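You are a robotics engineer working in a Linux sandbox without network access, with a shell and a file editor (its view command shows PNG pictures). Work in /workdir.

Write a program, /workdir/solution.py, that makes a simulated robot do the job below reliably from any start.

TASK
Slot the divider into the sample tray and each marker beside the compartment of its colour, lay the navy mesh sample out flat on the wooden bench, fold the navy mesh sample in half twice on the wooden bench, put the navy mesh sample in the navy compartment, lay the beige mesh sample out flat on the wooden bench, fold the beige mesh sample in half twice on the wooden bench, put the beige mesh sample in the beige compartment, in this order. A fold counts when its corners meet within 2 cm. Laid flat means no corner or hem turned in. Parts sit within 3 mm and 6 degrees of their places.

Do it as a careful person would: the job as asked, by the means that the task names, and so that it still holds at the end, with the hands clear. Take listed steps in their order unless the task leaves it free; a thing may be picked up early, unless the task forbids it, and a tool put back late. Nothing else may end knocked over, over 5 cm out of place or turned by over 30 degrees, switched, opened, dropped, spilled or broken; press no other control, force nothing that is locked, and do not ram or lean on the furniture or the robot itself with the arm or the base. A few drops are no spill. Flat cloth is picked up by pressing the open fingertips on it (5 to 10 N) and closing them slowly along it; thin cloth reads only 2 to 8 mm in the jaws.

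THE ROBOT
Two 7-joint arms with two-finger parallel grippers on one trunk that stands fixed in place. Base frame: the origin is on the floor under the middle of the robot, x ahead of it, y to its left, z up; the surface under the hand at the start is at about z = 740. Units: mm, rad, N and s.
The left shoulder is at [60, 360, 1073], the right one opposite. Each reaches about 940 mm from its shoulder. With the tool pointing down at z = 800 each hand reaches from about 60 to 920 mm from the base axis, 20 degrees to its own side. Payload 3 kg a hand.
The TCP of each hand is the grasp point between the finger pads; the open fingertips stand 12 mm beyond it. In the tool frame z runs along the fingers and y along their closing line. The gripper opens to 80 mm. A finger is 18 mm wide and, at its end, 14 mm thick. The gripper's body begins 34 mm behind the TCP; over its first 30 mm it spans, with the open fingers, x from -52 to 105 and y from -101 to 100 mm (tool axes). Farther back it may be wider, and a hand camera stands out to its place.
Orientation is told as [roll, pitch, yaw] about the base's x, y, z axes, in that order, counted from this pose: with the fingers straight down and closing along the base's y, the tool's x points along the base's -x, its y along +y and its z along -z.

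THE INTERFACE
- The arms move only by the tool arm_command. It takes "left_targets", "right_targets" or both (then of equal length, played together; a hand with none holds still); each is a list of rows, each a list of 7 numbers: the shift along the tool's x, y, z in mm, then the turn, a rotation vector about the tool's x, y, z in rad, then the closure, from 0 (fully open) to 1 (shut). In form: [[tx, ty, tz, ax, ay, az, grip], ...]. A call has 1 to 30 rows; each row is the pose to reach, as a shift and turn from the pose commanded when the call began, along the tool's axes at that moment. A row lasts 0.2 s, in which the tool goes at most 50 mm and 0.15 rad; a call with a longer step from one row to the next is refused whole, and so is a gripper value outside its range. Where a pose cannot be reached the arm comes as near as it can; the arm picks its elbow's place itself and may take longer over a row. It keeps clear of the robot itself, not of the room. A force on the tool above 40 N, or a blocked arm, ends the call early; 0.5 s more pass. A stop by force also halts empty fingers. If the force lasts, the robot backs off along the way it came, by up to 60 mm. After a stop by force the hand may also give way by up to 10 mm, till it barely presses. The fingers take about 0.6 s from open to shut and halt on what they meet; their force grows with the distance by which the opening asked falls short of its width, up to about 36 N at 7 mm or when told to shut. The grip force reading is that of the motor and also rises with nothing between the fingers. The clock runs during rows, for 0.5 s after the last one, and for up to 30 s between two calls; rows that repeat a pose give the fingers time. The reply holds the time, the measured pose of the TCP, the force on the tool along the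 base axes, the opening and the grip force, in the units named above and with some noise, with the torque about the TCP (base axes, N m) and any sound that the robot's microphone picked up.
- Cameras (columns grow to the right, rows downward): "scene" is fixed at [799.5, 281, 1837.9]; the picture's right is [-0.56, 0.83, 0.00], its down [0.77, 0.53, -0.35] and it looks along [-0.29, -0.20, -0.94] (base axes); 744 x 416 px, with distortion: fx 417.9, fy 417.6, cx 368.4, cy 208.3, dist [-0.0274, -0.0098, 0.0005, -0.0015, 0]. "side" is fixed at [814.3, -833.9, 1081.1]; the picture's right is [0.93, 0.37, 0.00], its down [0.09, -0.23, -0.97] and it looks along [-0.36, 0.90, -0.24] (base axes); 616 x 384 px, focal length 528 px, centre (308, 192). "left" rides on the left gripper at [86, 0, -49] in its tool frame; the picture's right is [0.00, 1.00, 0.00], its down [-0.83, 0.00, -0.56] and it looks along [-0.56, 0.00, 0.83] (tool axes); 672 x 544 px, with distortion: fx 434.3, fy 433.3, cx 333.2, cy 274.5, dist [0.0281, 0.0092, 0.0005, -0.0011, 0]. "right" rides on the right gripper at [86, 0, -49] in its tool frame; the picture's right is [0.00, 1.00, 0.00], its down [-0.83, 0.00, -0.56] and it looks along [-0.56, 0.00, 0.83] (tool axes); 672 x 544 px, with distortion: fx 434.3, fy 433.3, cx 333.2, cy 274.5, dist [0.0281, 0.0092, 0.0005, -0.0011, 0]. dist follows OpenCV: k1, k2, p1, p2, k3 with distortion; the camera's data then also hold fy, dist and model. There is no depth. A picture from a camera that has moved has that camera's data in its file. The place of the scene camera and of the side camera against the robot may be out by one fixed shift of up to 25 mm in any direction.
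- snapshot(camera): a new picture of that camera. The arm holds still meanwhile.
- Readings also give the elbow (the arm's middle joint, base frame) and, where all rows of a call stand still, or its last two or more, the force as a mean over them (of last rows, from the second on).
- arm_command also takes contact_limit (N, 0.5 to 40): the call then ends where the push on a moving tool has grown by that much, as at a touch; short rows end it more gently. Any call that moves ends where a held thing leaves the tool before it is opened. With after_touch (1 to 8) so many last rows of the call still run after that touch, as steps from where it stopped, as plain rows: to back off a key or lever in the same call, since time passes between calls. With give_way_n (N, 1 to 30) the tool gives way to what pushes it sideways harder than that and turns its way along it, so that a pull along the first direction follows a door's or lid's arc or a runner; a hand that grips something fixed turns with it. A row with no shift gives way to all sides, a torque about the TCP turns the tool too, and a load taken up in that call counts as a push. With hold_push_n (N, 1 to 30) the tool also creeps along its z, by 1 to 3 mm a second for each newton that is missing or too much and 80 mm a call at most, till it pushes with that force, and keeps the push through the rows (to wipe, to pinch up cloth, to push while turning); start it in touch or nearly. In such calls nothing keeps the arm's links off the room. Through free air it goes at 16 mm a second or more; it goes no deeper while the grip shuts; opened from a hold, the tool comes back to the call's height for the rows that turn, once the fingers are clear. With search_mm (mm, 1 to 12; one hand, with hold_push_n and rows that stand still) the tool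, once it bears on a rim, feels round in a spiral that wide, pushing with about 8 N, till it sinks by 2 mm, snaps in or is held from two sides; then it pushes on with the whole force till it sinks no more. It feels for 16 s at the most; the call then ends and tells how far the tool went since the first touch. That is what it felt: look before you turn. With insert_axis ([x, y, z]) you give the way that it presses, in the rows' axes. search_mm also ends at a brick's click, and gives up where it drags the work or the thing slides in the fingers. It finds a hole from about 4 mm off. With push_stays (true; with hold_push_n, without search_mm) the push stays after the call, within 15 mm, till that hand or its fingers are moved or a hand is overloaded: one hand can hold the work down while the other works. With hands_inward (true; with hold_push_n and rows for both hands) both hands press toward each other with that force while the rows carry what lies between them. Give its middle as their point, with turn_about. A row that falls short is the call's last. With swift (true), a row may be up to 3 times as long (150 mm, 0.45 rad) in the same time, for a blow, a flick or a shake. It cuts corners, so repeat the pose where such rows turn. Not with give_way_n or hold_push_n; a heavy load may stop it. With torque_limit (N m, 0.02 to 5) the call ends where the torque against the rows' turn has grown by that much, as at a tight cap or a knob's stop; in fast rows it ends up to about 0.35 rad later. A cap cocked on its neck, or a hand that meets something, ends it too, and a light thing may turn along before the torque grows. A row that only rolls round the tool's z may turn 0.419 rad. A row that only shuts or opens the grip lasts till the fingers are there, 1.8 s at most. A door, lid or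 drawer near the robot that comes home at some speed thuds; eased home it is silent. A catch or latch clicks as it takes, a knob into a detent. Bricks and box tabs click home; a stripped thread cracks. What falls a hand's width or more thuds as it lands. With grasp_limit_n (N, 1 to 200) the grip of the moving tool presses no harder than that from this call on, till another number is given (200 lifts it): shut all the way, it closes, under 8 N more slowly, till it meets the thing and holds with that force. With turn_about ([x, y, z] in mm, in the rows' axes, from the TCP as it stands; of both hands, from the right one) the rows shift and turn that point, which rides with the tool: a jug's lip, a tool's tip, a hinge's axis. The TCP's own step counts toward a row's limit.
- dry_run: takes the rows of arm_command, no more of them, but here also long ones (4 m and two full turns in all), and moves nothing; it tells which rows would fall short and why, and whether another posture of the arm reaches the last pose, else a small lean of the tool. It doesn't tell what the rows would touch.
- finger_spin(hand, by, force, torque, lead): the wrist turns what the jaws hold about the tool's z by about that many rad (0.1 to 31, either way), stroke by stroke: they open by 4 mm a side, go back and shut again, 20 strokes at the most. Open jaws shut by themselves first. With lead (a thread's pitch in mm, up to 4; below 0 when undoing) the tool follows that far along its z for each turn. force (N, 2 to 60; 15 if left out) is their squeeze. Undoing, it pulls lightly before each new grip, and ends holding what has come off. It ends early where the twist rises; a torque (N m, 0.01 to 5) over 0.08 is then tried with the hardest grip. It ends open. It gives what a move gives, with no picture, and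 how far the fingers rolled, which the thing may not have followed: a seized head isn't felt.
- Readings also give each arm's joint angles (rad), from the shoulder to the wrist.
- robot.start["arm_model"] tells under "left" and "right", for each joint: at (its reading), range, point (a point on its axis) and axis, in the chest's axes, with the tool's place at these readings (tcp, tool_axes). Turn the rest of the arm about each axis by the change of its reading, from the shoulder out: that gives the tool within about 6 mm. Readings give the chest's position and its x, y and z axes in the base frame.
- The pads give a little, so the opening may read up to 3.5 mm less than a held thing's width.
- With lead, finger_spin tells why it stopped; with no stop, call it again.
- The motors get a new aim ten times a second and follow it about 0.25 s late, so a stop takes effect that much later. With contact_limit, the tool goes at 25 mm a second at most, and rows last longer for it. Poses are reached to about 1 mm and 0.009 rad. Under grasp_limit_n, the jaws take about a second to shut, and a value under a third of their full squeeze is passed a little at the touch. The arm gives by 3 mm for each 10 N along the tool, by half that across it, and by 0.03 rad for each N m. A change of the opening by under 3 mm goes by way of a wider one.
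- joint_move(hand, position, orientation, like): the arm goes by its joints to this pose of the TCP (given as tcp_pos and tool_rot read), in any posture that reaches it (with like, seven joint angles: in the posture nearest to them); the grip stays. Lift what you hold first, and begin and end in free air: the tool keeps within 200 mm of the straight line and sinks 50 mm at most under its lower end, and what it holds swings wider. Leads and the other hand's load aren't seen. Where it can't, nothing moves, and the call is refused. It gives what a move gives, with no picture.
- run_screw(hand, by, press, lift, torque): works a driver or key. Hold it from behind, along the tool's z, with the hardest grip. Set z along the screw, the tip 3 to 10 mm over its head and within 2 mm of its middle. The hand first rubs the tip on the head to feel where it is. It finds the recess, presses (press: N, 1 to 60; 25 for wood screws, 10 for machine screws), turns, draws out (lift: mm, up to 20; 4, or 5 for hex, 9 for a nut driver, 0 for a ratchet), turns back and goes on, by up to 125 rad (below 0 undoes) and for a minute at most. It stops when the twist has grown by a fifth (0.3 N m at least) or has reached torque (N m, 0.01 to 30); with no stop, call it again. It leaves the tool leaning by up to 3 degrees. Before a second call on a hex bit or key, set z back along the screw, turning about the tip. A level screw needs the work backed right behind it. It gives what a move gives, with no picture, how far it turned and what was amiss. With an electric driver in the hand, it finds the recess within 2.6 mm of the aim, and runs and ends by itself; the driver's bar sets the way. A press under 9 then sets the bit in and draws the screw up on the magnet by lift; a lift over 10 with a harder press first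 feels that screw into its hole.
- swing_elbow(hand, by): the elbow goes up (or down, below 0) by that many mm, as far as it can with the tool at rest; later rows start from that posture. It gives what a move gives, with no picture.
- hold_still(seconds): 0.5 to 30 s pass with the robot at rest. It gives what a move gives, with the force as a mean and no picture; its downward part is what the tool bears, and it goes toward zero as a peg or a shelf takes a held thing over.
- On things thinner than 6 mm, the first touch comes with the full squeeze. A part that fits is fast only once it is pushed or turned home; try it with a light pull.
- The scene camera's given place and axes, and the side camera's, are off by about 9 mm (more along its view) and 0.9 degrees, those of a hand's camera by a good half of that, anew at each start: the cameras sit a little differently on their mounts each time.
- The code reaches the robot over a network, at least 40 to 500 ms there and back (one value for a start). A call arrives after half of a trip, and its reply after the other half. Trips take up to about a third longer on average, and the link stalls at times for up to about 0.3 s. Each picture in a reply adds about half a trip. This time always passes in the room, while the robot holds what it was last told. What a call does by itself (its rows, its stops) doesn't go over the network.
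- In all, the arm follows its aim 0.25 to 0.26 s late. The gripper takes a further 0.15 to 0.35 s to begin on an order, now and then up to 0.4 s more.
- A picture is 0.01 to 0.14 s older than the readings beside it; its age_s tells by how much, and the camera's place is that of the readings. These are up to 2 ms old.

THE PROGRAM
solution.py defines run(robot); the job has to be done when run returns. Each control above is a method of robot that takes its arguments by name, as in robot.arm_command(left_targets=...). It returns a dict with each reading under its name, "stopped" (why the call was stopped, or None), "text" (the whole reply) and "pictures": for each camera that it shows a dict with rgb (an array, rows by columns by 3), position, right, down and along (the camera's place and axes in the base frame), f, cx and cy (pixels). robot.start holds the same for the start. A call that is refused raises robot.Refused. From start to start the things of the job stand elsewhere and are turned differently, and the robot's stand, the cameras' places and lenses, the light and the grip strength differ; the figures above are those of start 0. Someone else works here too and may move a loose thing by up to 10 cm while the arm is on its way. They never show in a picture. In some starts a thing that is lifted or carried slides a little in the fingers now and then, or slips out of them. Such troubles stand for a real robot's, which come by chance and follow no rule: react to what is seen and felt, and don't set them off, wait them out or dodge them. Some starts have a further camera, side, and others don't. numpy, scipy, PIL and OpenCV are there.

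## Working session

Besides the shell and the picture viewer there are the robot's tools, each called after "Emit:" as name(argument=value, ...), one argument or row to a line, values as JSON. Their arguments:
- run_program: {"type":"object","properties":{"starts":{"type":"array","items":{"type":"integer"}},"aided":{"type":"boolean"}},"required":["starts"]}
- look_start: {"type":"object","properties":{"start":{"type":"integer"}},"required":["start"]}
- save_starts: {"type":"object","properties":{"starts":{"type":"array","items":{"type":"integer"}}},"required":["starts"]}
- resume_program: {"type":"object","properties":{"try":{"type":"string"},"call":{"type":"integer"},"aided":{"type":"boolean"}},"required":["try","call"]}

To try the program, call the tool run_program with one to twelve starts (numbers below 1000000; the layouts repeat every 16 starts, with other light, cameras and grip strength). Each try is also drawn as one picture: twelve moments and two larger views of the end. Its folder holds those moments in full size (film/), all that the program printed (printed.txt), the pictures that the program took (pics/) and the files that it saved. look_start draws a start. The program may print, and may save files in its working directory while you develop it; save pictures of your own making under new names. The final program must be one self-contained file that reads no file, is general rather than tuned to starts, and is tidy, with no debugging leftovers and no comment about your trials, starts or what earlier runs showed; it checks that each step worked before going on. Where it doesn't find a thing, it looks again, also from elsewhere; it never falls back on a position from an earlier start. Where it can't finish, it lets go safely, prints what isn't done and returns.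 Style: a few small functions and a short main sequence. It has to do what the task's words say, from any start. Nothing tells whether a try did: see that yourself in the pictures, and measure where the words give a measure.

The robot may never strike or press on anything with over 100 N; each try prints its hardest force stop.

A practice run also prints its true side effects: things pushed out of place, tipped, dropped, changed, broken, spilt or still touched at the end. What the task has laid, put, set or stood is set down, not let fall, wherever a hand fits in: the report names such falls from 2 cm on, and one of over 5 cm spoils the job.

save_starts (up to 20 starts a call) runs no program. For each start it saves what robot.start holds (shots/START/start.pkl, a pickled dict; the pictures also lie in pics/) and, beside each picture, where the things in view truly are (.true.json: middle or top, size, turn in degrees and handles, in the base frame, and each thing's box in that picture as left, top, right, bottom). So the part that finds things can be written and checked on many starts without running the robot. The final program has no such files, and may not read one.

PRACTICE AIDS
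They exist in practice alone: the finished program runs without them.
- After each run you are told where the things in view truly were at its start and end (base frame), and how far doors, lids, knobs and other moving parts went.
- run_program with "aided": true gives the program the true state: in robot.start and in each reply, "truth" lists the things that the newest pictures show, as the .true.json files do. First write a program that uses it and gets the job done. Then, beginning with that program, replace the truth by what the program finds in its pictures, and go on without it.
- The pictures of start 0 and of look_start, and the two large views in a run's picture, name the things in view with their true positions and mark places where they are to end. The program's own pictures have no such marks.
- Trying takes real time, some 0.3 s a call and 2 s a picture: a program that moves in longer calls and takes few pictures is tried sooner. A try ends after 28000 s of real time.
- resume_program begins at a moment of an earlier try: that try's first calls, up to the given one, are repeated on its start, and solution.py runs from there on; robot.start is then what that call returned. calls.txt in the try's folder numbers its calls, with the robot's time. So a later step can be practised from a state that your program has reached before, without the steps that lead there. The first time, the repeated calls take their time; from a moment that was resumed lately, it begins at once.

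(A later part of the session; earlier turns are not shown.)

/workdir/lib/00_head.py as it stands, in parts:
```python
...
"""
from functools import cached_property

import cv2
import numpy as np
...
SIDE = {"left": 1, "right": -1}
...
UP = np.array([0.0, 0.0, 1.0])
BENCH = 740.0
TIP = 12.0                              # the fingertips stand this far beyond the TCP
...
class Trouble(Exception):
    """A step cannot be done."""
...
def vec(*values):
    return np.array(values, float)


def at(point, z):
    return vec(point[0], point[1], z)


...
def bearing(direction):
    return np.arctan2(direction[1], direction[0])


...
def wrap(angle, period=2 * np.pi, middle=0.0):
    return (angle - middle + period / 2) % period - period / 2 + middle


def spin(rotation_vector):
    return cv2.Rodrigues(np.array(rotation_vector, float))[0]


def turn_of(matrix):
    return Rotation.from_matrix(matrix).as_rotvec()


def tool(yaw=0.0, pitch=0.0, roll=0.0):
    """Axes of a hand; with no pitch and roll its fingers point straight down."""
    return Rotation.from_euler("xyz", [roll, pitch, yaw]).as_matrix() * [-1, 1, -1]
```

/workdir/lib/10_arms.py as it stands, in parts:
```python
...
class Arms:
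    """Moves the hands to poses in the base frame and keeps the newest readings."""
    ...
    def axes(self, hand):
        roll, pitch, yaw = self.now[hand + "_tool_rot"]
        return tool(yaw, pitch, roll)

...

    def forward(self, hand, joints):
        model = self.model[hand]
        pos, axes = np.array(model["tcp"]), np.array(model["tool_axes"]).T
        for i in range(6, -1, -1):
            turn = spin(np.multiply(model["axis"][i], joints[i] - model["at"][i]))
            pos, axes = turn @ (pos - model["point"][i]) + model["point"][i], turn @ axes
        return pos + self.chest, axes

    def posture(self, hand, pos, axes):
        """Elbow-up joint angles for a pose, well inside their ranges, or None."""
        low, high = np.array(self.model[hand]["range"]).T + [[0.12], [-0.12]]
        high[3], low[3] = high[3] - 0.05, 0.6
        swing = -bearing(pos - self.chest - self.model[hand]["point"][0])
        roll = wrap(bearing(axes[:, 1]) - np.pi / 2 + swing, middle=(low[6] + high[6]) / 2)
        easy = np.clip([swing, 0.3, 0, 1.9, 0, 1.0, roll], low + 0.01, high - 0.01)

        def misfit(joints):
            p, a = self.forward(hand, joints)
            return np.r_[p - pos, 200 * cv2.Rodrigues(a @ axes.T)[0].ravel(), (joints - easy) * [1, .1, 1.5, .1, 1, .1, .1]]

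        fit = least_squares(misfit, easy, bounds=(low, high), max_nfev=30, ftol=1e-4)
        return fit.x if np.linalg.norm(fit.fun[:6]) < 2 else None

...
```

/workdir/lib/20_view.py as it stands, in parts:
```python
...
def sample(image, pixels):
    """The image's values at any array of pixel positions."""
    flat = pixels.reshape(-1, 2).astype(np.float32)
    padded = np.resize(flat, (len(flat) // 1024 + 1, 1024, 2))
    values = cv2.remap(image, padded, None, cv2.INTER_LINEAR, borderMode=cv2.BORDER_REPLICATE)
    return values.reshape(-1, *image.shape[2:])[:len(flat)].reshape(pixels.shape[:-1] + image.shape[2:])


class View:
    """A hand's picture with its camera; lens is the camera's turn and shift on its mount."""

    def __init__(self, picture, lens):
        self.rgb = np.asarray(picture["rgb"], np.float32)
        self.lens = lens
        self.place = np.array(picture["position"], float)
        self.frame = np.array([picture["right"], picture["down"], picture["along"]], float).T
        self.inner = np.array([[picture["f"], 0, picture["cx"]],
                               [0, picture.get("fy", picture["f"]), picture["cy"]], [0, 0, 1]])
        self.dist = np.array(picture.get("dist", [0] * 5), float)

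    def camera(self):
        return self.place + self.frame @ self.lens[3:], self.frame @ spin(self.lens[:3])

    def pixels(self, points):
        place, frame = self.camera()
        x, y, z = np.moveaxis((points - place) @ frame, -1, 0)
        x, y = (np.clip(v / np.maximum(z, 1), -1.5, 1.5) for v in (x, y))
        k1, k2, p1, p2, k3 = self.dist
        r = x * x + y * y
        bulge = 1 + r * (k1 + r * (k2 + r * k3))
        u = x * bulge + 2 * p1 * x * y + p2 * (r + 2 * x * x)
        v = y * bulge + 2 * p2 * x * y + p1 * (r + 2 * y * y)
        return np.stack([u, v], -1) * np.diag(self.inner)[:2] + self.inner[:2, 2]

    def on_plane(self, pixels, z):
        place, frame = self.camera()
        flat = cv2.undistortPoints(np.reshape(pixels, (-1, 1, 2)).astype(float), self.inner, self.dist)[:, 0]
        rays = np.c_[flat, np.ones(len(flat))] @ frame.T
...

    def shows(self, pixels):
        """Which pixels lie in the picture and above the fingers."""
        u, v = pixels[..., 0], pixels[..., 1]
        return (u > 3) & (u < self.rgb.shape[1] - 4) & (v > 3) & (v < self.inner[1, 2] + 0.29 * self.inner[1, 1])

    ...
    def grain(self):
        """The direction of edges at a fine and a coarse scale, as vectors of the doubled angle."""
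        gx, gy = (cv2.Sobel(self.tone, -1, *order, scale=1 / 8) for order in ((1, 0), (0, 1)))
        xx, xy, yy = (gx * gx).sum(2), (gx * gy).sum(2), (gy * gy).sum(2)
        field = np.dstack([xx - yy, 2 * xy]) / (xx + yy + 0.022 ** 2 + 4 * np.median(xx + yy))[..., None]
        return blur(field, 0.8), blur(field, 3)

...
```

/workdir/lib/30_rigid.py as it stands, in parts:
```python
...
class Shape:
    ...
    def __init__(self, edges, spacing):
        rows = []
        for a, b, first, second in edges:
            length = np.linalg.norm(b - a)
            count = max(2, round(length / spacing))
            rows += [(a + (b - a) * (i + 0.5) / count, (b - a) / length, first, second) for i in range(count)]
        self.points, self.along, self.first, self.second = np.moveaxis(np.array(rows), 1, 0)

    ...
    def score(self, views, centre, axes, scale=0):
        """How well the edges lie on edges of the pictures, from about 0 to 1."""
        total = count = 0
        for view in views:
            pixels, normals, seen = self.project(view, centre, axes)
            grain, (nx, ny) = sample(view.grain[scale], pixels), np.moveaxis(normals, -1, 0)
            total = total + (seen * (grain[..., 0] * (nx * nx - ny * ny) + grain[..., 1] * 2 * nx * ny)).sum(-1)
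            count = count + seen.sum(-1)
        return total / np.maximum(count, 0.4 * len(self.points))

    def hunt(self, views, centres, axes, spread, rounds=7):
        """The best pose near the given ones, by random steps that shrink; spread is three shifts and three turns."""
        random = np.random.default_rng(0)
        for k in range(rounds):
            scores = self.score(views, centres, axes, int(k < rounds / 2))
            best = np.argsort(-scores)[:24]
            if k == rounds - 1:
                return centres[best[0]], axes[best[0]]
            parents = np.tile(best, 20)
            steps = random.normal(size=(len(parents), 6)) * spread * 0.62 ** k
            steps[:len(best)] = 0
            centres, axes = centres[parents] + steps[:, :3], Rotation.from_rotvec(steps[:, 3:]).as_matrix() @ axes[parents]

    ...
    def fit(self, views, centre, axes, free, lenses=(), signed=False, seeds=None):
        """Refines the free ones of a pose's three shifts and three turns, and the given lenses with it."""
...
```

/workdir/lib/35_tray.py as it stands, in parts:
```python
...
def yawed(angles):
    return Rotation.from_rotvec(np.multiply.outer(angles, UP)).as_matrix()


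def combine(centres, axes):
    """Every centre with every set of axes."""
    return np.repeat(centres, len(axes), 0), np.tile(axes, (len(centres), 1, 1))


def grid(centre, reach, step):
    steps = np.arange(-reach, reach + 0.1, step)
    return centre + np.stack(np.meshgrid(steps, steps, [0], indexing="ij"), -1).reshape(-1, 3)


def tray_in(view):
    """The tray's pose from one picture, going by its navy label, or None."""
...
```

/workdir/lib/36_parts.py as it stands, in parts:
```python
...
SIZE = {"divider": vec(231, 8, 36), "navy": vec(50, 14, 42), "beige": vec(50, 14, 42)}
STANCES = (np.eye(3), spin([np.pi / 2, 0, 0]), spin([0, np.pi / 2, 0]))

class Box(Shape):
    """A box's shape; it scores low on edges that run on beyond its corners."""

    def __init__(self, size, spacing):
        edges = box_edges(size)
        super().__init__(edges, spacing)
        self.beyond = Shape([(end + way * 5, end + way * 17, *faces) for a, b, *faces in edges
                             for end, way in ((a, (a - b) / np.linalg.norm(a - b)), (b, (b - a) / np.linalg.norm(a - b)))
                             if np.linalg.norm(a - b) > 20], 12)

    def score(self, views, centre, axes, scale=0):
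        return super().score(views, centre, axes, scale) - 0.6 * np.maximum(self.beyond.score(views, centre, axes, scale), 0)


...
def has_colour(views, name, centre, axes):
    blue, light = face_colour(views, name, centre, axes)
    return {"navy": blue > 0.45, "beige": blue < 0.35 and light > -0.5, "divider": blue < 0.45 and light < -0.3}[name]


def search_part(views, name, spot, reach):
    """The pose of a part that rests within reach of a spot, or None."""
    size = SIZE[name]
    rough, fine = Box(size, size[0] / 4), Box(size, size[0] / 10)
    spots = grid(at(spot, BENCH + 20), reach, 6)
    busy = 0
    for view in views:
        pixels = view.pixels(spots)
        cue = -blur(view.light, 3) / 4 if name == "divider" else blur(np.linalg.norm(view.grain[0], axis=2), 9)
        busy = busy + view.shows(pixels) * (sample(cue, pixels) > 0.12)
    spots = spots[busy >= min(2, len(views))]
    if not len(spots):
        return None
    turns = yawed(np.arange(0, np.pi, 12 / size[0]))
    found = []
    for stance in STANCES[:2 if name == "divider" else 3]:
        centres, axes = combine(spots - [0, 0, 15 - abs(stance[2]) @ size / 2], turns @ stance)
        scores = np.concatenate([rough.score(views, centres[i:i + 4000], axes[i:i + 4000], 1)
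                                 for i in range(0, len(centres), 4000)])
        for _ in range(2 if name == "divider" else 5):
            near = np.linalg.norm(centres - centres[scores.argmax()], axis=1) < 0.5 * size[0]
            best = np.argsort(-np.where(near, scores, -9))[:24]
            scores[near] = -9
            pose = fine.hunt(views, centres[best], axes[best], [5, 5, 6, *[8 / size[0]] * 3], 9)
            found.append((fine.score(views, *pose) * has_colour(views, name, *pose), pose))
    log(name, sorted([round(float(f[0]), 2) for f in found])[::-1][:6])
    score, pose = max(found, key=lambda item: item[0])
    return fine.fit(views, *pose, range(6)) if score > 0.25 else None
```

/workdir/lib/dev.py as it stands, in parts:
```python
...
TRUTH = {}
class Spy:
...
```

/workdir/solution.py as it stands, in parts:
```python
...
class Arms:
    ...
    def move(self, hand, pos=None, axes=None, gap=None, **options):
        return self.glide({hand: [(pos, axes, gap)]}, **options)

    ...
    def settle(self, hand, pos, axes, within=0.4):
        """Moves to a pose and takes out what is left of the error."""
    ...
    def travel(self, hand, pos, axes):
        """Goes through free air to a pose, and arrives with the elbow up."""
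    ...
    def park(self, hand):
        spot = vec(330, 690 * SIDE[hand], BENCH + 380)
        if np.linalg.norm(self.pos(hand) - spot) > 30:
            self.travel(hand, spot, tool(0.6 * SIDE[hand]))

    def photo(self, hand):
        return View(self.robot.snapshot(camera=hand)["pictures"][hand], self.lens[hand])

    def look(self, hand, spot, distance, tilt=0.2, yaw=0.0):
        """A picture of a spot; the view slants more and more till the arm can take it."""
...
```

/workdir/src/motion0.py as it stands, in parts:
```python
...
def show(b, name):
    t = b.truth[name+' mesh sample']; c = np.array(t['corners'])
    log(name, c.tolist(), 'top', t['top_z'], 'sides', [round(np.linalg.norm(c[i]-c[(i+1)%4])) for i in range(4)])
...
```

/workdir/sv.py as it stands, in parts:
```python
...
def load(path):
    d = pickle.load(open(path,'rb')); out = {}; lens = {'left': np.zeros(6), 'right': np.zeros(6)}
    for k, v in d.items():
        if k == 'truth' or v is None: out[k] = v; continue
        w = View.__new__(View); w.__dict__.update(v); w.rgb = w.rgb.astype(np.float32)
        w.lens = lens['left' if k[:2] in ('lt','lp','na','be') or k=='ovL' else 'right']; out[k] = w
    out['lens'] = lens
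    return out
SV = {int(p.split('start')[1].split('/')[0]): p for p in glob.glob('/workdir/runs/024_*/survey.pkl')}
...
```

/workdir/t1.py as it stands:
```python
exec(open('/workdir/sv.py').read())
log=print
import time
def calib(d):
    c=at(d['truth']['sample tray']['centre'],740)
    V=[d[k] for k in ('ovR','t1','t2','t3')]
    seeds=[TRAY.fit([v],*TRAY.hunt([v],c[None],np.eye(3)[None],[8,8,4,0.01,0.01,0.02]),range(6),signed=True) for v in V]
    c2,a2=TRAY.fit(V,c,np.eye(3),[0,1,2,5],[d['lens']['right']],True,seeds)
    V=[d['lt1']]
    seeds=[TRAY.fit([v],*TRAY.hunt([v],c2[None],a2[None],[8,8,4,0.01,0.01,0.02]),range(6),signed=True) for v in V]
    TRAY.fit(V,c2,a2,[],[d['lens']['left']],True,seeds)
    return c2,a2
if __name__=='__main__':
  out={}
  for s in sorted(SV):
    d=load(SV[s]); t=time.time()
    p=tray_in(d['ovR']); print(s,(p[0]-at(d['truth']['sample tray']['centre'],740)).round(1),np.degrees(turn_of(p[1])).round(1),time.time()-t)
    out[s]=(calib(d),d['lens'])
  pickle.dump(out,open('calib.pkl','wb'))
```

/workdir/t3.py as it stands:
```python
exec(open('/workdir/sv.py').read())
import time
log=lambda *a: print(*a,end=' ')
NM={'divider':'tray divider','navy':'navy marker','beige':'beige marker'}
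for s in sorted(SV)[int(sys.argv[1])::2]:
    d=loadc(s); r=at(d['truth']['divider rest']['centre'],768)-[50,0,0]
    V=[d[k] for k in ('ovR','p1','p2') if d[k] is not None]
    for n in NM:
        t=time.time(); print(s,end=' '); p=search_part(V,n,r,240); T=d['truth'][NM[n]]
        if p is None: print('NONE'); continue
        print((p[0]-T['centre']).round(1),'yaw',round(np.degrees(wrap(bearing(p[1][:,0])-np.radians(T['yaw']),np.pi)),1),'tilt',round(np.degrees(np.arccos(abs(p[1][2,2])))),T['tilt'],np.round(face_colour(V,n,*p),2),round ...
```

View /workdir/v/a.png

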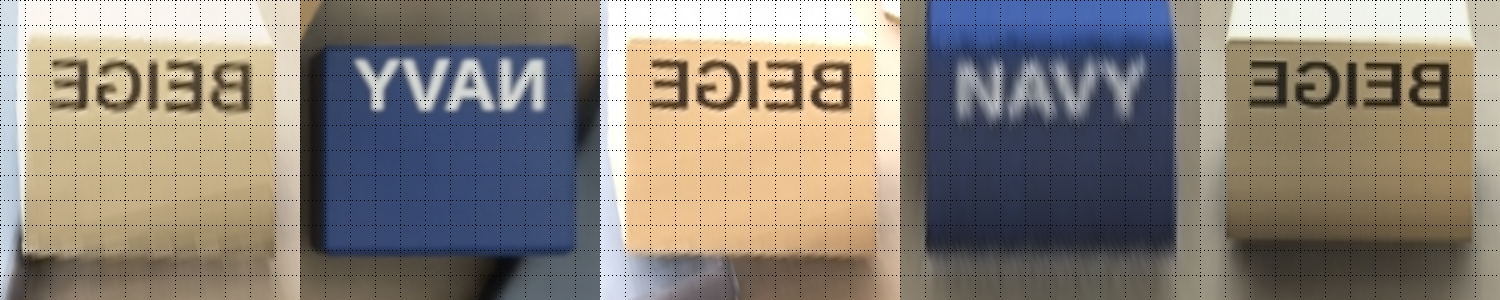

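```bash
cd /workdir && python3 - <<'E'
s=open('/workdir/lib/36_parts.py').read()
s=s.replace('''def search_part(''','''def lettering(views, centre, axes):
    """How much rougher a marker's faces are near its top, where the name stands, than lower down."""
    x, z = np.meshgrid(np.arange(-18, 19, 3), [15.5, 13, 10.5, 0, -5, -10, -15])
    total, weights = 0, 0.3
    for view in views:
        sight = (view.place - centre) @ axes
        pixels = view.pixels(centre + np.stack([x, 0 * x + 7 * np.sign(sight[1]), z], -1) @ axes.T)
        rough = abs(np.diff(sample(view.light, pixels))).mean(1)
        weight = view.shows(pixels).all() * (sight[1] / np.linalg.norm(sight)) ** 2 * 4
        total, weights = total + weight * (rough[:3].mean() - 2 * rough[3:].mean()), weights + weight
    return np.clip(2 * total / weights, -0.25, 0.25)


def rate(views, name, shape, centre, axes):
    """How surely the part is at a pose, and the pose with the part's top as its z."""
    flips = [axes, axes * [1, -1, -1]]
    marks = [0.01 * flip[2, 2] + (name != "divider") * lettering(views, centre, flip) for flip in flips]
    score = (shape.score(views, centre, axes) + max(marks)) * has_colour(views, name, centre, axes)
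    return score, (centre, flips[np.argmax(marks)])


def search_part(''')
s=s.replace("found.append((fine.score(views, *pose) * has_colour(views, name, *pose), pose))","found.append(rate(views, name, fine, *pose))")
open('/workdir/lib/36_parts.py','w').write(s)
s=open('/workdir/lib/20_view.py').read()
s=s.replace("0.022 ** 2","0.012 ** 2")
open('/workdir/lib/20_view.py','w').write(s)
E
sed -i "s/np.arccos(abs(p\[1\]\[2,2\]))/np.arccos(p[1][2,2])/" t3.py
export OMP_NUM_THREADS=1; python3 t3.py 0 > /tmp/a & python3 t3.py 1 > /tmp/b; wait; cat /tmp/a /tmp/b | grep -v div
```

```text
0 navy [1.0, 0.5, 0.41, 0.39, 0.0, 0.0] [ 0.2 -0.3 -1.8] yaw 0.1 tilt 94 94 [ 0.85 -0.58] 10.8
0 beige [0.92, 0.47, 0.36, 0.31, 0.29, 0.28] [-0.3  0.1 -1.3] yaw 0.1 tilt 12 13 [0.06 0.13] 10.8
6 navy [0.93, 0.4, 0.14, 0.0, 0.0, 0.0] [-0.5 -0.6  1.9] yaw -0.0 tilt 0 0 [ 0.82 -0.37] 10.7
6 beige [0.99, 0.4, 0.37, 0.36, 0.34, 0.33] [-0.4  0.4  1.1] yaw -0.5 tilt 3 0 [ 0.06 -0.03] 10.8
12 navy [1.03, 0.39, 0.35, 0.0, 0.0, 0.0] [-0.9  0.  -0.3] yaw -0.4 tilt 1 0 [ 0.57 -0.63] 8.2
12 beige [0.55, 0.46, 0.44, 0.43, 0.42, 0.4] [  35.7 -193.5  -14.7] yaw 30.2 tilt 77 13 [ 0.3 -0.1] 8.1
18 navy [0.99, 0.49, 0.45, 0.42, 0.0, 0.0] [0.8 0.3 1.9] yaw 0.5 tilt 1 0 [ 0.91 -0.38] 10.5
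18 beige [0.72, 0.46, 0.42, 0.36, 0.36, 0.32] [ 0.4 -0.2  0.2] yaw -0.2 tilt 1 0 [0.14 0.25] 10.6
27 navy [0.93, 0.58, 0.44, 0.43, 0.41, 0.0] [-0.  -0.1 -2.1] yaw 0.9 tilt 14 14 [ 0.96 -0.46] 10.2
27 beige [0.83, 0.4, 0.39, 0.39, 0.39, 0.38] [-0.9  0.7 -1.6] yaw 0.3 tilt 3 0 [0.18 0.35] 10.2
3 navy [0.99, 0.0, 0.0, 0.0, 0.0, 0.0] [ 1.2 -0.5 -0.2] yaw -0.1 tilt 0 0 [ 0.54 -0.26] 9.1
3 beige [0.44, 0.44, 0.42, 0.39, 0.39, 0.39] [ 0.6 -2.7  1.8] yaw 24.4 tilt 100 18 [0.13 0.01] 9.0
9 navy [0.85, 0.6, 0.5, 0.45, 0.43, 0.42] [ 1.4 -0.7  0.6] yaw -0.3 tilt 0 0 [ 0.91 -0.65] 10.8
9 beige [0.91, 0.38, 0.33, 0.33, 0.28, 0.0] [ 1.4  0.4 -0.7] yaw 0.7 tilt 18 19 [0.12 0.28] 10.9
15 navy [0.98, 0.51, 0.48, 0.48, 0.43, 0.41] [ 0.2  0.4 -2.2] yaw -0.5 tilt 1 0 [ 0.94 -0.39] 10.3
15 beige [0.75, 0.36, 0.33, 0.29, 0.24, 0.0] [ 0.7  2.  -3.5] yaw 0.7 tilt 1 0 [ 0.07 -0.07] 10.2
23 navy [0.92, 0.51, 0.44, 0.4, 0.39, 0.0] [ 1.3 -0.4 -1.4] yaw -0.7 tilt 1 0 [ 0.94 -0.45] 10.8
23 beige [0.87, 0.49, 0.44, 0.43, 0.4, 0.39] [ 1.   0.6 -2.3] yaw -0.0 tilt 15 15 [0.08 0.02] 11.0
29 navy [0.96, 0.47, 0.41, 0.36, 0.35, 0.0] [-0.  -0.  -0.7] yaw 0.1 tilt 21 22 [ 0.88 -0.45] 10.4
29 beige [0.79, 0.41, 0.36, 0.34, 0.34, 0.3] [-0.7 -1.2 -2. ] yaw 0.0 tilt 4 0 [0.17 0.05] 10.4
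```

```bash
cd /workdir && python3 - <<'E'
s=open('/workdir/lib/20_view.py').read()
a=s.index('    def __init__(self, picture, lens):'); b=s.index('    def shows(')
s=s[:a]+'''    def __init__(self, picture, lens):
        self.lens = lens
        self.place = np.array(picture["position"], float)
        self.frame = np.array([picture["right"], picture["down"], picture["along"]], float).T
        self.inner = np.array([[picture["f"], 0, picture["cx"]],
                               [0, picture.get("fy", picture["f"]), picture["cy"]], [0, 0, 1]])
        rgb = np.asarray(picture["rgb"], np.float32)
        source, _ = cv2.initUndistortRectifyMap(self.inner, np.array(picture.get("dist", [0] * 5), float), None,
                                                self.inner, rgb.shape[1::-1], cv2.CV_32FC2)
        self.rgb = np.clip(cv2.remap(rgb, source, None, cv2.INTER_CUBIC, borderMode=cv2.BORDER_REPLICATE), 0, 255)

    def camera(self):
        """The camera's place, and the matrix that turns a line of sight into a pixel."""
        return self.place + self.frame @ self.lens[3:], self.inner @ (self.frame @ spin(self.lens[:3])).T

    def pixels(self, points):
        place, matrix = self.camera()
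        image = (points - place) @ matrix.T
        return image[..., :2] / np.maximum(image[..., 2:], 1)

    def on_plane(self, pixels, z):
        place, matrix = self.camera()
        rays = np.insert(np.reshape(pixels, (-1, 2)), 2, 1, axis=1) @ np.linalg.inv(matrix).T
        return place + rays * ((z - place[2]) / np.minimum(rays[:, 2:], -1e-3))

'''+s[b:]
open('/workdir/lib/20_view.py','w').write(s)
s=open('/workdir/lib/30_rigid.py').read()
a=s.index('        self.points, self.along'); b=s.index('    def hunt(')
s=s[:a]+'''        self.points, self.along, *self.faces = np.moveaxis(np.array(rows, np.float32), 1, 0)

    def project(self, view, centres, axes):
        """For many poses: the points' pixels, their edges' normals in the picture, and which of them show."""
        place, matrix = view.camera()
        turn = np.moveaxis(matrix @ axes, 1, 0).astype(np.float32)
        u, v, w = turn @ self.points.T + (matrix @ (centres - place).T).astype(np.float32)[..., None]
        du, dv, dw = turn @ self.along.T
        w = np.maximum(w, 1)
        u, v = u / w, v / w
        nx, ny = dv - v * dw, u * dw - du
        length = np.sqrt(nx * nx + ny * ny) + 1e-6
        sight = np.einsum("ni,nij->nj", place - centres, axes).astype(np.float32)
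        facing = np.maximum(*(sight @ face.T - (self.points * face).sum(1) for face in self.faces))
        pixels = np.stack([u, v], -1)
        return pixels, nx / length, ny / length, (facing > 0.05 * w) & view.shows(pixels)

    def score(self, views, centres, axes, scale=0):
        """How well the edges lie on edges of the pictures at each pose, from about 0 to 1."""
        centres, axes, total, count = centres.reshape(-1, 3), axes.reshape(-1, 3, 3), 0, 0
        for view in views:
            pixels, nx, ny, seen = self.project(view, centres, axes)
            grain = sample(view.grain[scale], pixels)
            total = total + (seen * (grain[..., 0] * (nx * nx - ny * ny) + grain[..., 1] * 2 * nx * ny)).sum(1)
            count = count + seen.sum(1)
        return np.squeeze(total / np.maximum(count, 0.4 * len(self.points)))

'''+s[b:]
s=s.replace('''        pixels, normals, seen = self.project(view, centre, axes)
        pixels, normals, steps = pixels[seen], normals[seen], np.arange(-reach - 1, reach + 1.1, 0.5)''','''        pixels, nx, ny, seen = (value[0] for value in self.project(view, centre[None], axes[None]))
        pixels, normals, steps = pixels[seen], np.c_[nx, ny][seen], np.arange(-reach - 1, reach + 1.1, 0.5)''')
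open('/workdir/lib/30_rigid.py','w').write(s)
s=open('/workdir/sv.py').read()
s=s.replace("w = View.__new__(View); w.__dict__.update(v); w.rgb = w.rgb.astype(np.float32)","K=v['inner']; w = View(dict(rgb=v['rgb'],position=v['place'],right=v['frame'][:,0],down=v['frame'][:,1],along=v['frame'][:,2],f=K[0,0],fy=K[1,1],cx=K[0,2],cy=K[1,2],dist=v['dist']),None)")
open('/workdir/sv.py','w').write(s)
s=open('/workdir/lib/36_parts.py').read()
a=s.index('    turns = yawed(np.arange(0'); 
s=s[:a]+'''    turns = yawed(np.arange(0, np.pi, 12 / size[0]))
    found = []
    for stance, tilts in ((0, TILTS), (1, TILTS[:1]), (2, TILTS[:1])) if name != "divider" else ((0, TILTS[:1]), (1, TILTS[:1])):
        places = spots - [0, 0, 15 - abs(STANCES[stance][2]) @ size / 2]
        centres, axes = combine(places, turns @ STANCES[stance])
        scores = np.concatenate([np.ravel(rough.score(views, centres[i:i + 2000], axes[i:i + 2000], 1))
                                 for i in range(0, len(centres), 2000)])
        for _ in range(2 if name == "divider" else 8 if stance == 0 else 3):
            best = centres[scores.argmax()]
            scores[np.linalg.norm(centres - best, axis=1) < 0.5 * size[0]] = -9
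            pose = fine.hunt(views, *combine(grid(best, 12, 4), np.concatenate([turns @ tilt @ STANCES[stance] for tilt in tilts])),
                             [4, 4, 5, *[8 / size[0]] * 3], 8)
            found.append(rate(views, name, fine, *pose))
    log(name, sorted([round(float(f[0]), 2) for f in found])[::-1][:6])
    score, pose = max(found, key=lambda item: item[0])
    return fine.fit(views, *pose, range(6)) if score > 0.25 else None
'''
s=s.replace("\n\n\nclass Box","\nTILTS = [spin([x, y, 0]) for x, y in ((0, 0), (0.28, 0), (-0.28, 0), (0, 0.28), (0, -0.28))]\n\n\nclass Box")
open('/workdir/lib/36_parts.py','w').write(s)
E
export OMP_NUM_THREADS=1; python3 t1.py | tail -2;  python3 t3.py 0 > /tmp/a & python3 t3.py 1 > /tmp/b; wait; cat /tmp/a /tmp/b | grep -v "navy"
```

```text
tray_in 0.8952628553511706
29 [ 3.  -8.5 -3.4] [-0.6  0.  -0.4] 0.0659937858581543
0 divider [0.82, 0.0, 0.0, 0.0] [ 1.7  0.2 -3.1] yaw 0.3 tilt 1 0 [ 0.22 -0.39] 0.6
0 beige [0.92, 0.47, 0.32, 0.31, 0.28, 0.28] [-0.2  0.1 -1.3] yaw 0.0 tilt 12 13 [0.06 0.13] 1.8
6 divider [0.82, 0.59, 0.0, 0.0] [-0.3 -0.1  0.5] yaw 0.0 tilt 1 0 [-0.02 -0.55] 0.5
6 beige [0.99, 0.42, 0.38, 0.38, 0.38, 0.25] [-0.1  0.5  0.9] yaw -0.8 tilt 3 0 [ 0.11 -0.01] 1.7
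12 divider [0.78, 0.59, 0.0, 0.0] [-0.1  1.1 -1.4] yaw -0.3 tilt 2 0 [-0.03 -0.61] 0.5
12 beige [0.8, 0.55, 0.44, 0.37, 0.37, 0.36] [ 0.6  0.7 -5.3] yaw -0.9 tilt 12 13 [0.08 0.  ] 1.5
18 divider [0.81, 0.0, 0.0, 0.0] [ 1.2 -0.1  0.3] yaw 0.0 tilt 2 0 [-0.04 -0.77] 0.6
18 beige [0.71, 0.48, 0.41, 0.38, 0.35, 0.27] [ 0.4 -0.2  0.3] yaw -0.2 tilt 1 0 [0.14 0.25] 1.7
27 divider [0.82, 0.0, 0.0, 0.0] [-0.1  0.3 -1.8] yaw 0.4 tilt 1 0 [ 0.03 -0.73] 0.5
27 beige [0.84, 0.39, 0.38, 0.37, 0.35, 0.35] [-0.9  0.7 -1.7] yaw 0.4 tilt 2 0 [0.17 0.35] 1.7
3 divider [0.74, 0.71, 0.41, 0.0] [-3.4 -1.2 -3.4] yaw 0.3 tilt 2 0 [-0.31 -1.  ] 0.5
3 beige [0.71, 0.49, 0.45, 0.43, 0.42, 0.4] [ 0.7 -0.2 -0.2] yaw 0.6 tilt 16 18 [0.13 0.01] 1.6
9 divider [0.81, 0.43, 0.0, 0.0] [ 2.6 -0.5 -1. ] yaw -0.5 tilt 1 0 [ 0.1  -0.47] 0.6
9 beige [0.9, 0.32, 0.0, 0.0, 0.0, 0.0] [ 1.4  0.4 -0.8] yaw 0.7 tilt 18 19 [0.12 0.28] 1.7
15 divider [0.83, 0.62, 0.47, 0.41] [ 0.9  0.6 -2.5] yaw -0.5 tilt 2 0 [ 0.12 -0.71] 0.6
15 beige [0.75, 0.43, 0.39, 0.0, 0.0, 0.0] [ 0.7  2.  -3.6] yaw 0.8 tilt 2 0 [ 0.07 -0.07] 1.7
23 divider [0.86, 0.0, 0.0, 0.0] [ 2.5  0.7 -3.1] yaw -0.2 tilt 2 0 [ 0.11 -0.68] 0.5
23 beige [0.86, 0.47, 0.38, 0.38, 0.33, 0.32] [ 1.   0.6 -2.5] yaw -0.1 tilt 15 15 [0.08 0.02] 1.8
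29 divider [0.85, 0.68, 0.39, 0.0] [ 0.2  0.2 -1.9] yaw 0.2 tilt 2 0 [ 0.03 -0.63] 0.5
29 beige [0.8, 0.36, 0.36, 0.36, 0.32, 0.0] [-0.7 -1.2 -2.1] yaw -0.0 tilt 4 0 [0.17 0.05] 1.8
```

```bash
cd /workdir && python3 - <<'E'
s=open('/workdir/lib/36_parts.py').read()
s=s.replace("return fine.fit(views, *pose, range(6)) if score > 0.25 else None","return fine.fit(views, *pose, range(6)) if score > 0.62 else None")
open('/workdir/lib/36_parts.py','w').write(s)
E
cat > lib/40_grasp.py <<'E'
# ---------------------------------------------------------------- planning grasps

def lattice(*ranges):
    return np.stack(np.meshgrid(*ranges, indexing="ij"), -1).reshape(-1, len(ranges))


def hand_points(gap):
    """Points on the outside of a hand, in its tool frame."""
    x, side, outer, z = lattice([-9, 0, 9], [-1, 1], [0, 0.5, 1], np.arange(TIP, -35, -7.5)).T
    fingers = np.c_[x, side * (gap / 2 + outer * (14 + 0.6 * (TIP - z))), z]
    return np.r_[fingers, lattice(np.linspace(-52, 105, 12), np.linspace(-100, 100, 14), [-34])]


def clearance(points, boxes):
    """The least distance from the points to the bench and to boxes given as (centre, axes, size)."""
    gaps = [np.linalg.norm(np.maximum(abs((points - centre) @ axes) - size / 2, 0), axis=1).min()
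            for centre, axes, size in boxes]
    return min([points[:, 2].min() - BENCH] + gaps)


def tray_boxes(tray):
    centre, axes = tray
    walls = [(0, -120, 15, 410, 70, 30), (0, 151, 15, 410, 8, 30), (-201, 0, 15, 8, 310, 30), (201, 0, 15, 8, 310, 30),
             (0, 0, 3, 410, 310, 6)]
    return [(centre + axes @ wall[:3], axes, vec(*wall[3:])) for wall in walls]


def seat(tray, name):
    """The pose of a part that sits in its slot."""
    centre, axes = tray
    return centre + axes @ (SLOT[name] + UP * SIZE[name][2] / 2), axes @ yawed(np.pi / 2 * (name == "divider"))


def grasps(name, axes):
    """Ways to hold a part, best first: the axis gripped, the TCP and tool axes in the part's frame, and a skew."""
    size, unit, options = SIZE[name], np.eye(3), []
    top = np.argmax(abs(axes[2]))
    up = unit[top] * np.sign(axes[2, top])
    for across in (k for k in range(3) if k != top and size[k] < 60):
        along = 3 - top - across
        if size[along] > 100:
            shifts, depth = (45, 60, 75, 90), 9
        else:
            shifts, depth = (0, -12, 12), 2.5 if across == 1 else 0
        for sign, shift, lean, skew in lattice([-1, 1], shifts, np.radians([0, -11, 11, -22, 22, -33, 33, -45, 45, -57, 57]),
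                                               np.radians([0, -5, 5, -10, 10, -15, 15])):
            frame = np.c_[np.cross(unit[across] * sign, -up), unit[across] * sign, -up]
            point = up * (size[top] / 2 - depth) + frame[:, 0] * shift
            cost = abs(lean) + 2.5 * abs(skew) + abs(shift) / 100
            options.append((cost, across, point, frame @ spin([0, lean, 0]), skew))
    return [option[1:] for option in sorted(options, key=lambda option: option[0])]


def plan_transfer(arms, name, pose, goals, boxes, thin_only=False):
    """A grasp with which the right hand can take a part and set it at one of the goals, or None."""
    def fits(centre, axes, frame, margin):
        pos = centre + axes @ point
        return (clearance(pos + hand @ (axes @ frame).T, boxes) > margin
                and np.linalg.norm(pos - 207 * (axes @ frame)[:, 2] - arms.shoulder("right")) < 800)

    def reaches(centre, axes, frame):
        return all(arms.reaches("right", centre + axes @ point + UP * lift, axes @ frame) for lift in (0, 60))

    for margin in (6, 1.5):
        for across, point, frame, skew in grasps(name, pose[1]):
            if thin_only and across != 1:
                continue
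            gap = SIZE[name][across] + 16 + 40 * abs(skew)
            hand, skewed = hand_points(gap), spin(frame[:, 0] * skew) @ frame
            if fits(*pose, skewed, 1.5) and clearance(pose[0] + (point + hand @ skewed.T) @ pose[1].T + UP * 5, boxes) > margin:
                usable = [goal for goal in goals if fits(*goal, frame, 1.5)]
                if usable and reaches(*pose, skewed):
                    goal = next((goal for goal in usable if reaches(*goal, frame)), None)
                    if goal is not None:
                        return Grasp(name, across, point, frame, pose[1] @ skewed, gap, goal)
    return None


class Grasp(NamedTuple):
    name: str
    across: int             # the part's axis between the fingers
    point: np.ndarray       # the TCP in the part's frame
    frame: np.ndarray       # the tool's axes in the part's frame
    approach: np.ndarray    # the tool's axes as it takes the part
    gap: float
    goal: tuple
E
python3 - <<'E'
s=open('/workdir/lib/00_head.py').read()
s=s.replace("from functools import cached_property\n","from functools import cached_property\nfrom typing import NamedTuple\n")
open('/workdir/lib/00_head.py','w').write(s)
s=open('/workdir/lib/10_arms.py').read()
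s=s.replace('''    def forward(''','''    def shoulder(self, hand):
        return self.chest + self.model[hand]["point"][1]

    def forward(''')
s=s.replace('bearing(pos - self.chest - self.model[hand]["point"][0])','bearing(pos - self.shoulder(hand))')
open('/workdir/lib/10_arms.py','w').write(s)
E
cat > t5.py <<'E'
exec(open('/workdir/sv.py').read())
import json,time
NM={'divider':'tray divider','navy':'navy marker','beige':'beige marker'}
class R: pass
for s in range(16):
    r=R(); r.start=pickle.load(open(f'shots/{s}/start.pkl','rb')); A=Arms(r)
    if s==0: print(A.shoulder('right'),A.model['right']['range'])
    T={}
    for f in glob.glob(f'shots/{s}/**/*.true.json',recursive=True):
        j=json.load(open(f))
        for t in (j if isinstance(j,list) else j.get('things',[])): T[t['name']]=t
    tray=(at(T['sample tray']['centre'],740),np.eye(3))
    P={n:(vec(*T[NM[n]]['centre']),yawed(np.radians(T[NM[n]]['yaw']))) for n in NM}
    o=[]
    for n in NM:
        t=time.time(); c,a=seat(tray,n)
        g=plan_transfer(A,n,P[n],[(c,a),(c,a@yawed(np.pi))],tray_boxes(tray)+[(*P[k],SIZE[k]) for k in P if k!=n],True)
        o.append(None if g is None else (int(g.point[0]),int(np.degrees(np.arcsin(g.frame[2,0]))),int((g.gap-16-SIZE[n][1])/40*57.3+.5),int(np.degrees(bearing(g.approach[:,1]))-90),round(time.time()-t,1)))
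        P[n]=(c,a)
    print(s,o)
E
python3 t5.py
```

```text
[  59.9 -360.  1073. ] [[-2.86234, 2.86234], [-1.72788, 1.72788], [-2.86234, 2.86234], [0.10472, 3.03687], [-2.86234, 2.86234], [-0.57596, 3.12414], [-3.64774, 2.07694]]
0 [None, (0, 0, 0, 61, 0.1), (0, -11, 0, 18, 0.1)]
1 [(45, 0, 0, -270, 0.1), (0, 0, 0, -164, 0.1), (0, 0, 0, 49, 0.1)]
2 [(-45, 22, 0, -87, 0.3), (0, 0, 0, -169, 0.1), (0, 0, 0, 87, 0.1)]
3 [(-45, 0, 0, -89, 0.2), (0, 0, 0, 85, 0.1), (0, 0, 0, -85, 0.2)]
4 [None, (0, 0, 0, -39, 0.1), (0, 0, 0, -136, 0.1)]
5 [(45, 0, 0, 86, 0.1), (0, 0, 0, -188, 0.1), (0, 11, 0, -82, 0.1)]
6 [(45, 0, 0, -270, 0.1), (0, 0, 0, -129, 0.1), (0, 0, 0, -27, 0.1)]
7 [(-45, 45, 0, -89, 1.0), (0, 0, 0, -81, 0.1), (0, 0, 0, -167, 0.1)]
8 [(45, 0, 0, 89, 0.1), (0, 0, 0, 83, 0.1), (0, 0, 0, -118, 0.1)]
9 [(60, 0, 0, 88, 0.1), (0, 0, 0, 27, 0.1), (0, 0, 0, 2, 0.1)]
10 [(45, 0, 0, 88, 0.1), (0, 0, 0, -152, 0.1), (0, 0, 0, -176, 0.1)]
11 [(-45, 0, 15, -89, 0.6), (0, 0, 0, -4, 0.1), (0, 0, 0, 27, 0.1)]
12 [None, (12, 0, 0, -18, 0.1), (12, 0, 10, -38, 0.1)]
13 [(60, 0, 0, 89, 0.1), (0, 0, 0, -160, 0.1), (0, 0, 0, -40, 0.1)]
14 [(-45, 0, 15, -89, 0.7), (0, 0, 0, -61, 0.1), (0, 0, 0, 74, 0.1)]
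15 [(60, 0, 0, 79, 0.1), (0, 0, 0, -78, 0.1), (0, -11, 0, 32, 0.1)]
```

```bash
cd /workdir && cat > t6.py <<'E'
exec(open('/workdir/sv.py').read())
class R: pass
r=R(); r.start=pickle.load(open(f'shots/0/start.pkl','rb')); A=Arms(r)
for yaw in (0,np.pi/2,-np.pi/2,np.pi):
  for tow in (0,10,20):
    for y in (-30,-100):
        ax=spin([0,-np.radians(tow),0])@tool(yaw)
        x=next((x for x in range(950,600,-5) if A.reaches('right',vec(x,y,776),ax)),None)
        print(round(yaw,1),tow,y,x, A.posture('right',vec(x,y,776),ax).round(2) if x else '', A.reaches('right',vec(x,y,836),ax))
E
python3 t6.py
```

```text
0 0 -30 790 [ 0.41  1.37  0.04  0.6  -0.05  1.17  0.44] True
0 0 -100 815 [ 0.3   1.34  0.07  0.66 -0.08  1.15  0.35] True
0 10 -30 820 [ 0.4   1.37  0.06  0.63 -0.15  0.98  0.48] True
0 10 -100 850 [ 0.33  1.39 -0.02  0.6  -0.05  0.98  0.36] True
0 20 -30 850 [ 0.46  1.43 -0.11  0.6  -0.06  0.8   0.49] True
0 20 -100 875 [ 0.32  1.41  0.01  0.63 -0.17  0.78  0.42] True
1.6 0 -30 790 [ 0.41  1.37  0.04  0.6  -0.05  1.17 -1.14] True
1.6 0 -100 815 [ 0.3   1.34  0.07  0.65 -0.08  1.15 -1.22] TrueTraceback (most recent call last):
  File "/workdir/t6.py", line 9, in <module>
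    print(round(yaw,1),tow,y,x, A.posture('right',vec(x,y,776),ax).round(2) if x else '', A.reaches('right',vec(x,y,836),ax))
                                                                                          ~~~~~~~~~^^^^^^^^^^^^^^^^^^^^^^^^^
  File "<string>", line 121, in reaches
  File "<string>", line 117, in posture
    return func(*args, **kwargs)
    raise ValueError("Initial guess is outside of provided bounds")
ValueError: Initial guess is outside of provided bounds
```

```bash
cd /workdir && cat > t6.py <<'E'
exec(open('/workdir/sv.py').read())
class R: pass
r=R(); r.start=pickle.load(open(f'shots/0/start.pkl','rb')); A=Arms(r)
ls=least_squares
def least_squares(*a,**k):
    f=ls(*a,**k); print(f.x.round(2),f.fun.round(2),f.nfev,f.status); return f
for yaw in (0,np.pi/2):
    ax=spin([0,-np.radians(10),0])@tool(yaw)
    A.posture('right',vec(780,-30,776),ax)
print(np.round(A.model['right']['tool_axes'],4), A.model['right']['axis'][6])
E
python3 t6.py
```

```text
[ 0.37  1.12  0.1   1.12 -0.23  0.76  0.57] [ 0.   -0.    0.    0.    0.    0.    0.8   0.08  0.15 -0.08 -0.23 -0.02
  0.1 ] 19 2
[ 0.25  1.25  0.36  0.86  2.74 -0.46  1.96] [-33.38 -26.06  -8.03  51.92 -78.47  38.74   0.68   0.1    0.54  -0.1
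   2.74  -0.15   0.08] 11 2
[[-1.e+00 -3.e-04 -3.e-04]
 [-3.e-04  1.e+00  0.e+00]
 [ 3.e-04  0.e+00 -1.e+00]] [0.0003, 0.0, -1.0]
```

```bash
cd /workdir && python3 - <<'E'
s=open('/workdir/lib/10_arms.py').read()
s=s.replace('''swing = -bearing(pos - self.shoulder(hand))
        roll = wrap(bearing(axes[:, 1]) - np.pi / 2 + swing,''','''swing = -SIDE[hand] * bearing(pos - self.shoulder(hand))
        roll = wrap(SIDE[hand] * (bearing(axes[:, 1]) - np.pi / 2) + swing,''')
open('/workdir/lib/10_arms.py','w').write(s)
E
python3 t6.py | head -4; python3 t5.py
```

```text
[ 0.46  1.11 -0.03  1.13 -0.07  0.75  0.5 ] [-0.   -0.    0.    0.    0.    0.    0.03  0.08 -0.05 -0.08 -0.07 -0.03
  0.01] 26 2
[ 0.46  1.11 -0.03  1.13 -0.07  0.75 -1.07] [-0.   -0.    0.    0.    0.    0.    0.03  0.08 -0.05 -0.08 -0.07 -0.03
  0.01] 24 2
[  59.9 -360.  1073. ] [[-2.86234, 2.86234], [-1.72788, 1.72788], [-2.86234, 2.86234], [0.10472, 3.03687], [-2.86234, 2.86234], [-0.57596, 3.12414], [-3.64774, 2.07694]]
0 [(45, -11, 10, 88, 0.1), (0, 0, 0, 61, 0.1), (0, -11, 0, 18, 0.1)]
1 [(45, 0, 0, -270, 0.1), (0, 0, 0, -164, 0.1), (0, 0, 0, 49, 0.1)]
2 [(45, 0, 0, -267, 0.1), (0, 0, 0, -169, 0.1), (0, 0, 0, 87, 0.1)]
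3 [(45, 0, 0, -270, 0.1), (0, 0, 0, -94, 0.1), (0, 0, 0, -265, 0.1)]
4 [(60, 0, 5, -270, 0.1), (0, 0, 0, -220, 0.1), (0, 0, 0, -136, 0.1)]
5 [(45, 0, 0, 86, 0.1), (0, 0, 0, -188, 0.1), (0, -11, 0, -262, 0.1)]
6 [(45, 0, 0, -270, 0.1), (0, 0, 0, -129, 0.1), (0, 0, 0, -27, 0.1)]
7 [(60, 0, 0, -270, 0.1), (0, 0, 0, -261, 0.1), (0, 0, 0, -167, 0.1)]
8 [(45, 0, 0, 89, 0.1), (0, 0, 0, -97, 0.1), (0, 0, 0, -118, 0.1)]
9 [(60, 0, 0, 88, 0.1), (0, 0, 0, 27, 0.1), (0, 0, 0, 2, 0.1)]
10 [(45, 0, 0, 88, 0.1), (0, 0, 0, -152, 0.1), (0, 0, 0, -176, 0.1)]
11 [(60, 0, 0, -270, 0.1), (0, 0, 0, -4, 0.1), (0, 0, 0, 27, 0.1)]
12 [None, (12, 0, 0, -18, 0.1), (12, 0, 10, -38, 0.1)]
13 [(60, 0, 0, 89, 0.1), (0, 0, 0, -160, 0.1), (0, 0, 0, -40, 0.1)]
14 [(60, 0, 0, -270, 0.1), (0, 0, 0, -61, 0.1), (0, 0, 0, 74, 0.1)]
15 [(60, 0, 0, 79, 0.1), (0, 0, 0, -78, 0.1), (0, -11, 0, 32, 0.1)]
```

```bash
cd /workdir && cat > t7.py <<'E'
exec(open('/workdir/sv.py').read())
for s in sorted(SV):
  o=[]
  for free in ([0,1,2,5],[0,1,5],[0,1,2,3,4,5]):
    d=load(SV[s]); c=at(d['truth']['sample tray']['centre'],740)
    V=[d[k] for k in ('ovR','t1','t2','t3')]
    seeds=[TRAY.fit([v],*TRAY.hunt([v],c[None],np.eye(3)[None],[8,8,4,0.01,0.01,0.02]),range(6),signed=True) for v in V]
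    c2,a2=TRAY.fit(V,c,np.eye(3),free,[d['lens']['right']],True,seeds)
    o+=[(c2-c).round(1),np.degrees(turn_of(a2)).round(2)[2*(len(free)<6):],np.median(abs(TRAY.res)).round(2)]
  print(s,*o)
E
python3 t7.py
```

```text
0 [-0.4 -0.5 -0.5] [0.21] 0.11 [-0.4 -0.5  0. ] [0.19] 0.11 [-0.4 -0.5 -0.4] [ 0.01 -0.02  0.21] 0.11
3 [ 1.1 -0.2 -1.5] [-0.05] 0.07 [ 1.1 -0.1  0. ] [0.03] 0.08 [ 1.1 -0.3 -2.2] [-0.08 -0.1  -0.14] 0.07
6 [-0.5  0.3  0.9] [0.04] 0.08 [-0.5  0.2  0. ] [0.] 0.08 [-0.5  0.2  0.4] [ 0.01 -0.07 -0.01] 0.07
9 [ 1.1 -0.  -0.2] [0.03] 0.1 [ 1.1 -0.   0. ] [0.05] 0.1 [ 1.1 -0.  -0.2] [0.02 0.03 0.04] 0.1
12 [ 0.   1.1 -2.4] [-0.01] 0.08 [0.  1.2 0. ] [0.05] 0.09 [ 0.   1.1 -2.5] [ 0.01  0.01 -0.01] 0.08
15 [ 0.7  1.  -2.9] [0.05] 0.1 [0.7 1.2 0. ] [0.24] 0.12 [ 0.8  1.1 -2.7] [-0.08  0.06  0.16] 0.1
18 [0.8 0.4 0.5] [0.2] 0.13 [0.8 0.3 0. ] [0.12] 0.13 [0.8 0.4 0.4] [0.12 0.03 0.19] 0.11
23 [ 1.3  0.  -2.2] [0.06] 0.12 [1.3 0.1 0. ] [0.23] 0.13 [ 1.3 -0.  -2.2] [-0.05 -0.04  0.05] 0.11
27 [-0.9 -0.2 -0.2] [0.3] 0.11 [-0.9 -0.2  0. ] [0.31] 0.11 [-0.8 -0.1  0.2] [-0.1   0.02  0.41] 0.1
29 [ 0.  -0.  -1.5] [0.11] 0.13 [0.1 0.1 0. ] [0.22] 0.13 [ 0.1 -0.  -1.5] [0.07 0.04 0.1 ] 0.13
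```

```bash
cd /workdir && sed -i 's/np.radians(\[0, -5, 5, -10, 10, -15, 15\])/np.radians([0, -5, 5, -10, 10, -15, 15, -20, 20])/' lib/40_grasp.py && cat > lib/50_cell.py <<'E'
# ---------------------------------------------------------------- fitting out the tray

class Cell:
    """The robot at the bench, with what it has seen of the tray and the parts."""

    def __init__(self, robot):
        self.arms = Arms(robot)
        self.tray = None
        self.parts = {}

    def survey_tray(self):
        """Finds the tray and, from several sides of it, how the right camera sits on its mount."""
        arms = self.arms
        arms.park("left")
        for x, y in ((600, -330), (600, 50), (560, -700), (600, -330)):
            view = arms.look("right", vec(x, y, BENCH), 620, 0.42)
            pose = view and tray_in(view)
            if not pose:
                continue
            views = [view] + [arms.look("right", pose[0], *how) for how in ((480, 0.2, 0), (380, 0.3, 1.57), (420, 0.4, -0.9))]
            views = [view for view in views if view]
            seeds = [TRAY.fit([view], *TRAY.hunt([view], pose[0][None], pose[1][None], [10, 10, 6, .02, .02, .03]),
                              range(6), signed=True) for view in views]
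            self.tray = TRAY.fit(views, at(pose[0], BENCH), yawed(bearing(pose[1][:, 0])), [0, 1, 2, 5],
                                 [arms.lens["right"]], True, seeds)
            log('tray', self.tray[0], np.degrees(bearing(self.tray[1][:, 0])), [round(float(TRAY.score([view], *self.tray)), 2) for view in views])
            if len(views) > 2 and min(TRAY.score([view], *self.tray) for view in views) > 0.5:
                return
            arms.lens["right"][:] = 0
        raise Trouble("the tray was not found")

    def survey_parts(self, names, spot):
        views = [self.arms.look("right", at(spot, BENCH), *how) for how in ((450, 0.45, 0.3), (380, 0.5, 1.2), (420, 0.55, -0.4))]
        views = [view for view in views if view]
        for name in names:
            self.parts[name] = search_part(views, name, spot, 240) if len(views) > 1 else None

    def obstacles(self, name):
        return tray_boxes(self.tray) + [(*pose, SIZE[other]) for other, pose in self.parts.items() if pose and other != name]
E
cat > exp/i1.py <<'E'
NM={'divider':'tray divider','navy':'navy marker','beige':'beige marker'}
def keep(name, v):
    pickle.dump(dict(rgb=v.rgb.astype(np.uint8), place=v.place, frame=v.frame, inner=v.inner, lens=v.lens.copy()), open(name+'.pkl','wb'))
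def run(robot):
    robot = Spy(robot); c = Cell(robot); a = c.arms
    c.survey_tray()
    c.survey_parts(list(SIZE), c.tray[0]+[130,350,0])
    for n in SIZE:
        pose = c.parts[n]; log('==', n, pose and pose[0]-TRUTH[NM[n]]['centre'])
        if not pose: continue
        sc, sa = seat(c.tray, n)
        g = plan_transfer(a, n, pose, [(sc,sa),(sc,sa@yawed(np.pi))], c.obstacles(n), True)
        if not g or pose[1][2,2] < 0.8: log('no plan'); continue
        log(g.point, g.gap, g.frame[2,0])
        p = pose[0]+pose[1]@g.point
        a.travel('right', p+UP*70, g.approach); a.settle('right', p+UP*60, g.approach); keep(n+'_pre', a.photo('right'))
        a.move('right', p-g.approach[:,2]*25, g.approach, g.gap, rows=3)
        a.move('right', p, g.approach, contact_limit=6)
        a.move('right', gap=0)
        a.shift('right', UP*30, step=8)
        R = g.goal[1]@g.frame; q = g.goal[0]+g.goal[1]@g.point
        a.shift('right', UP*35)
        a.travel('right', q+UP*60, R)
        a.settle('right', q+UP*30, R); keep(n+'_over', a.photo('right'))
        pickle.dump((g._asdict(), a.pos('right'), a.axes('right'), c.tray), open(n+'_g.pkl','wb'))
        log('T', TRUTH[NM[n]])
        a.settle('right', q+UP*26, R)
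        a.move('right', rows=5, hold_push_n=8, search_mm=4, insert_axis=(R.T@-UP).tolist())
        log('left to go', a.pos('right')-q)
        a.photo('right')
        a.move('right', gap=g.gap); a.shift('right', UP*60); a.photo('right')
        log('T', TRUTH[NM[n]]['centre'], TRUTH[NM[n]]['yaw'], TRUTH[NM[n]]['tilt'], TRUTH['sample tray']['centre'])
        c.parts[n] = g.goal
E
cat > mk.sh <<'E'
#!/bin/bash
cd /workdir; cat lib/00_head.py lib/dev.py $(ls lib/[1-8]*.py) $1 > solution.py; python3 -c "import ast;ast.parse(open('solution.py').read())"
E
chmod +x mk.sh; ./mk.sh exp/i1.py
```

```text
(no output)
```

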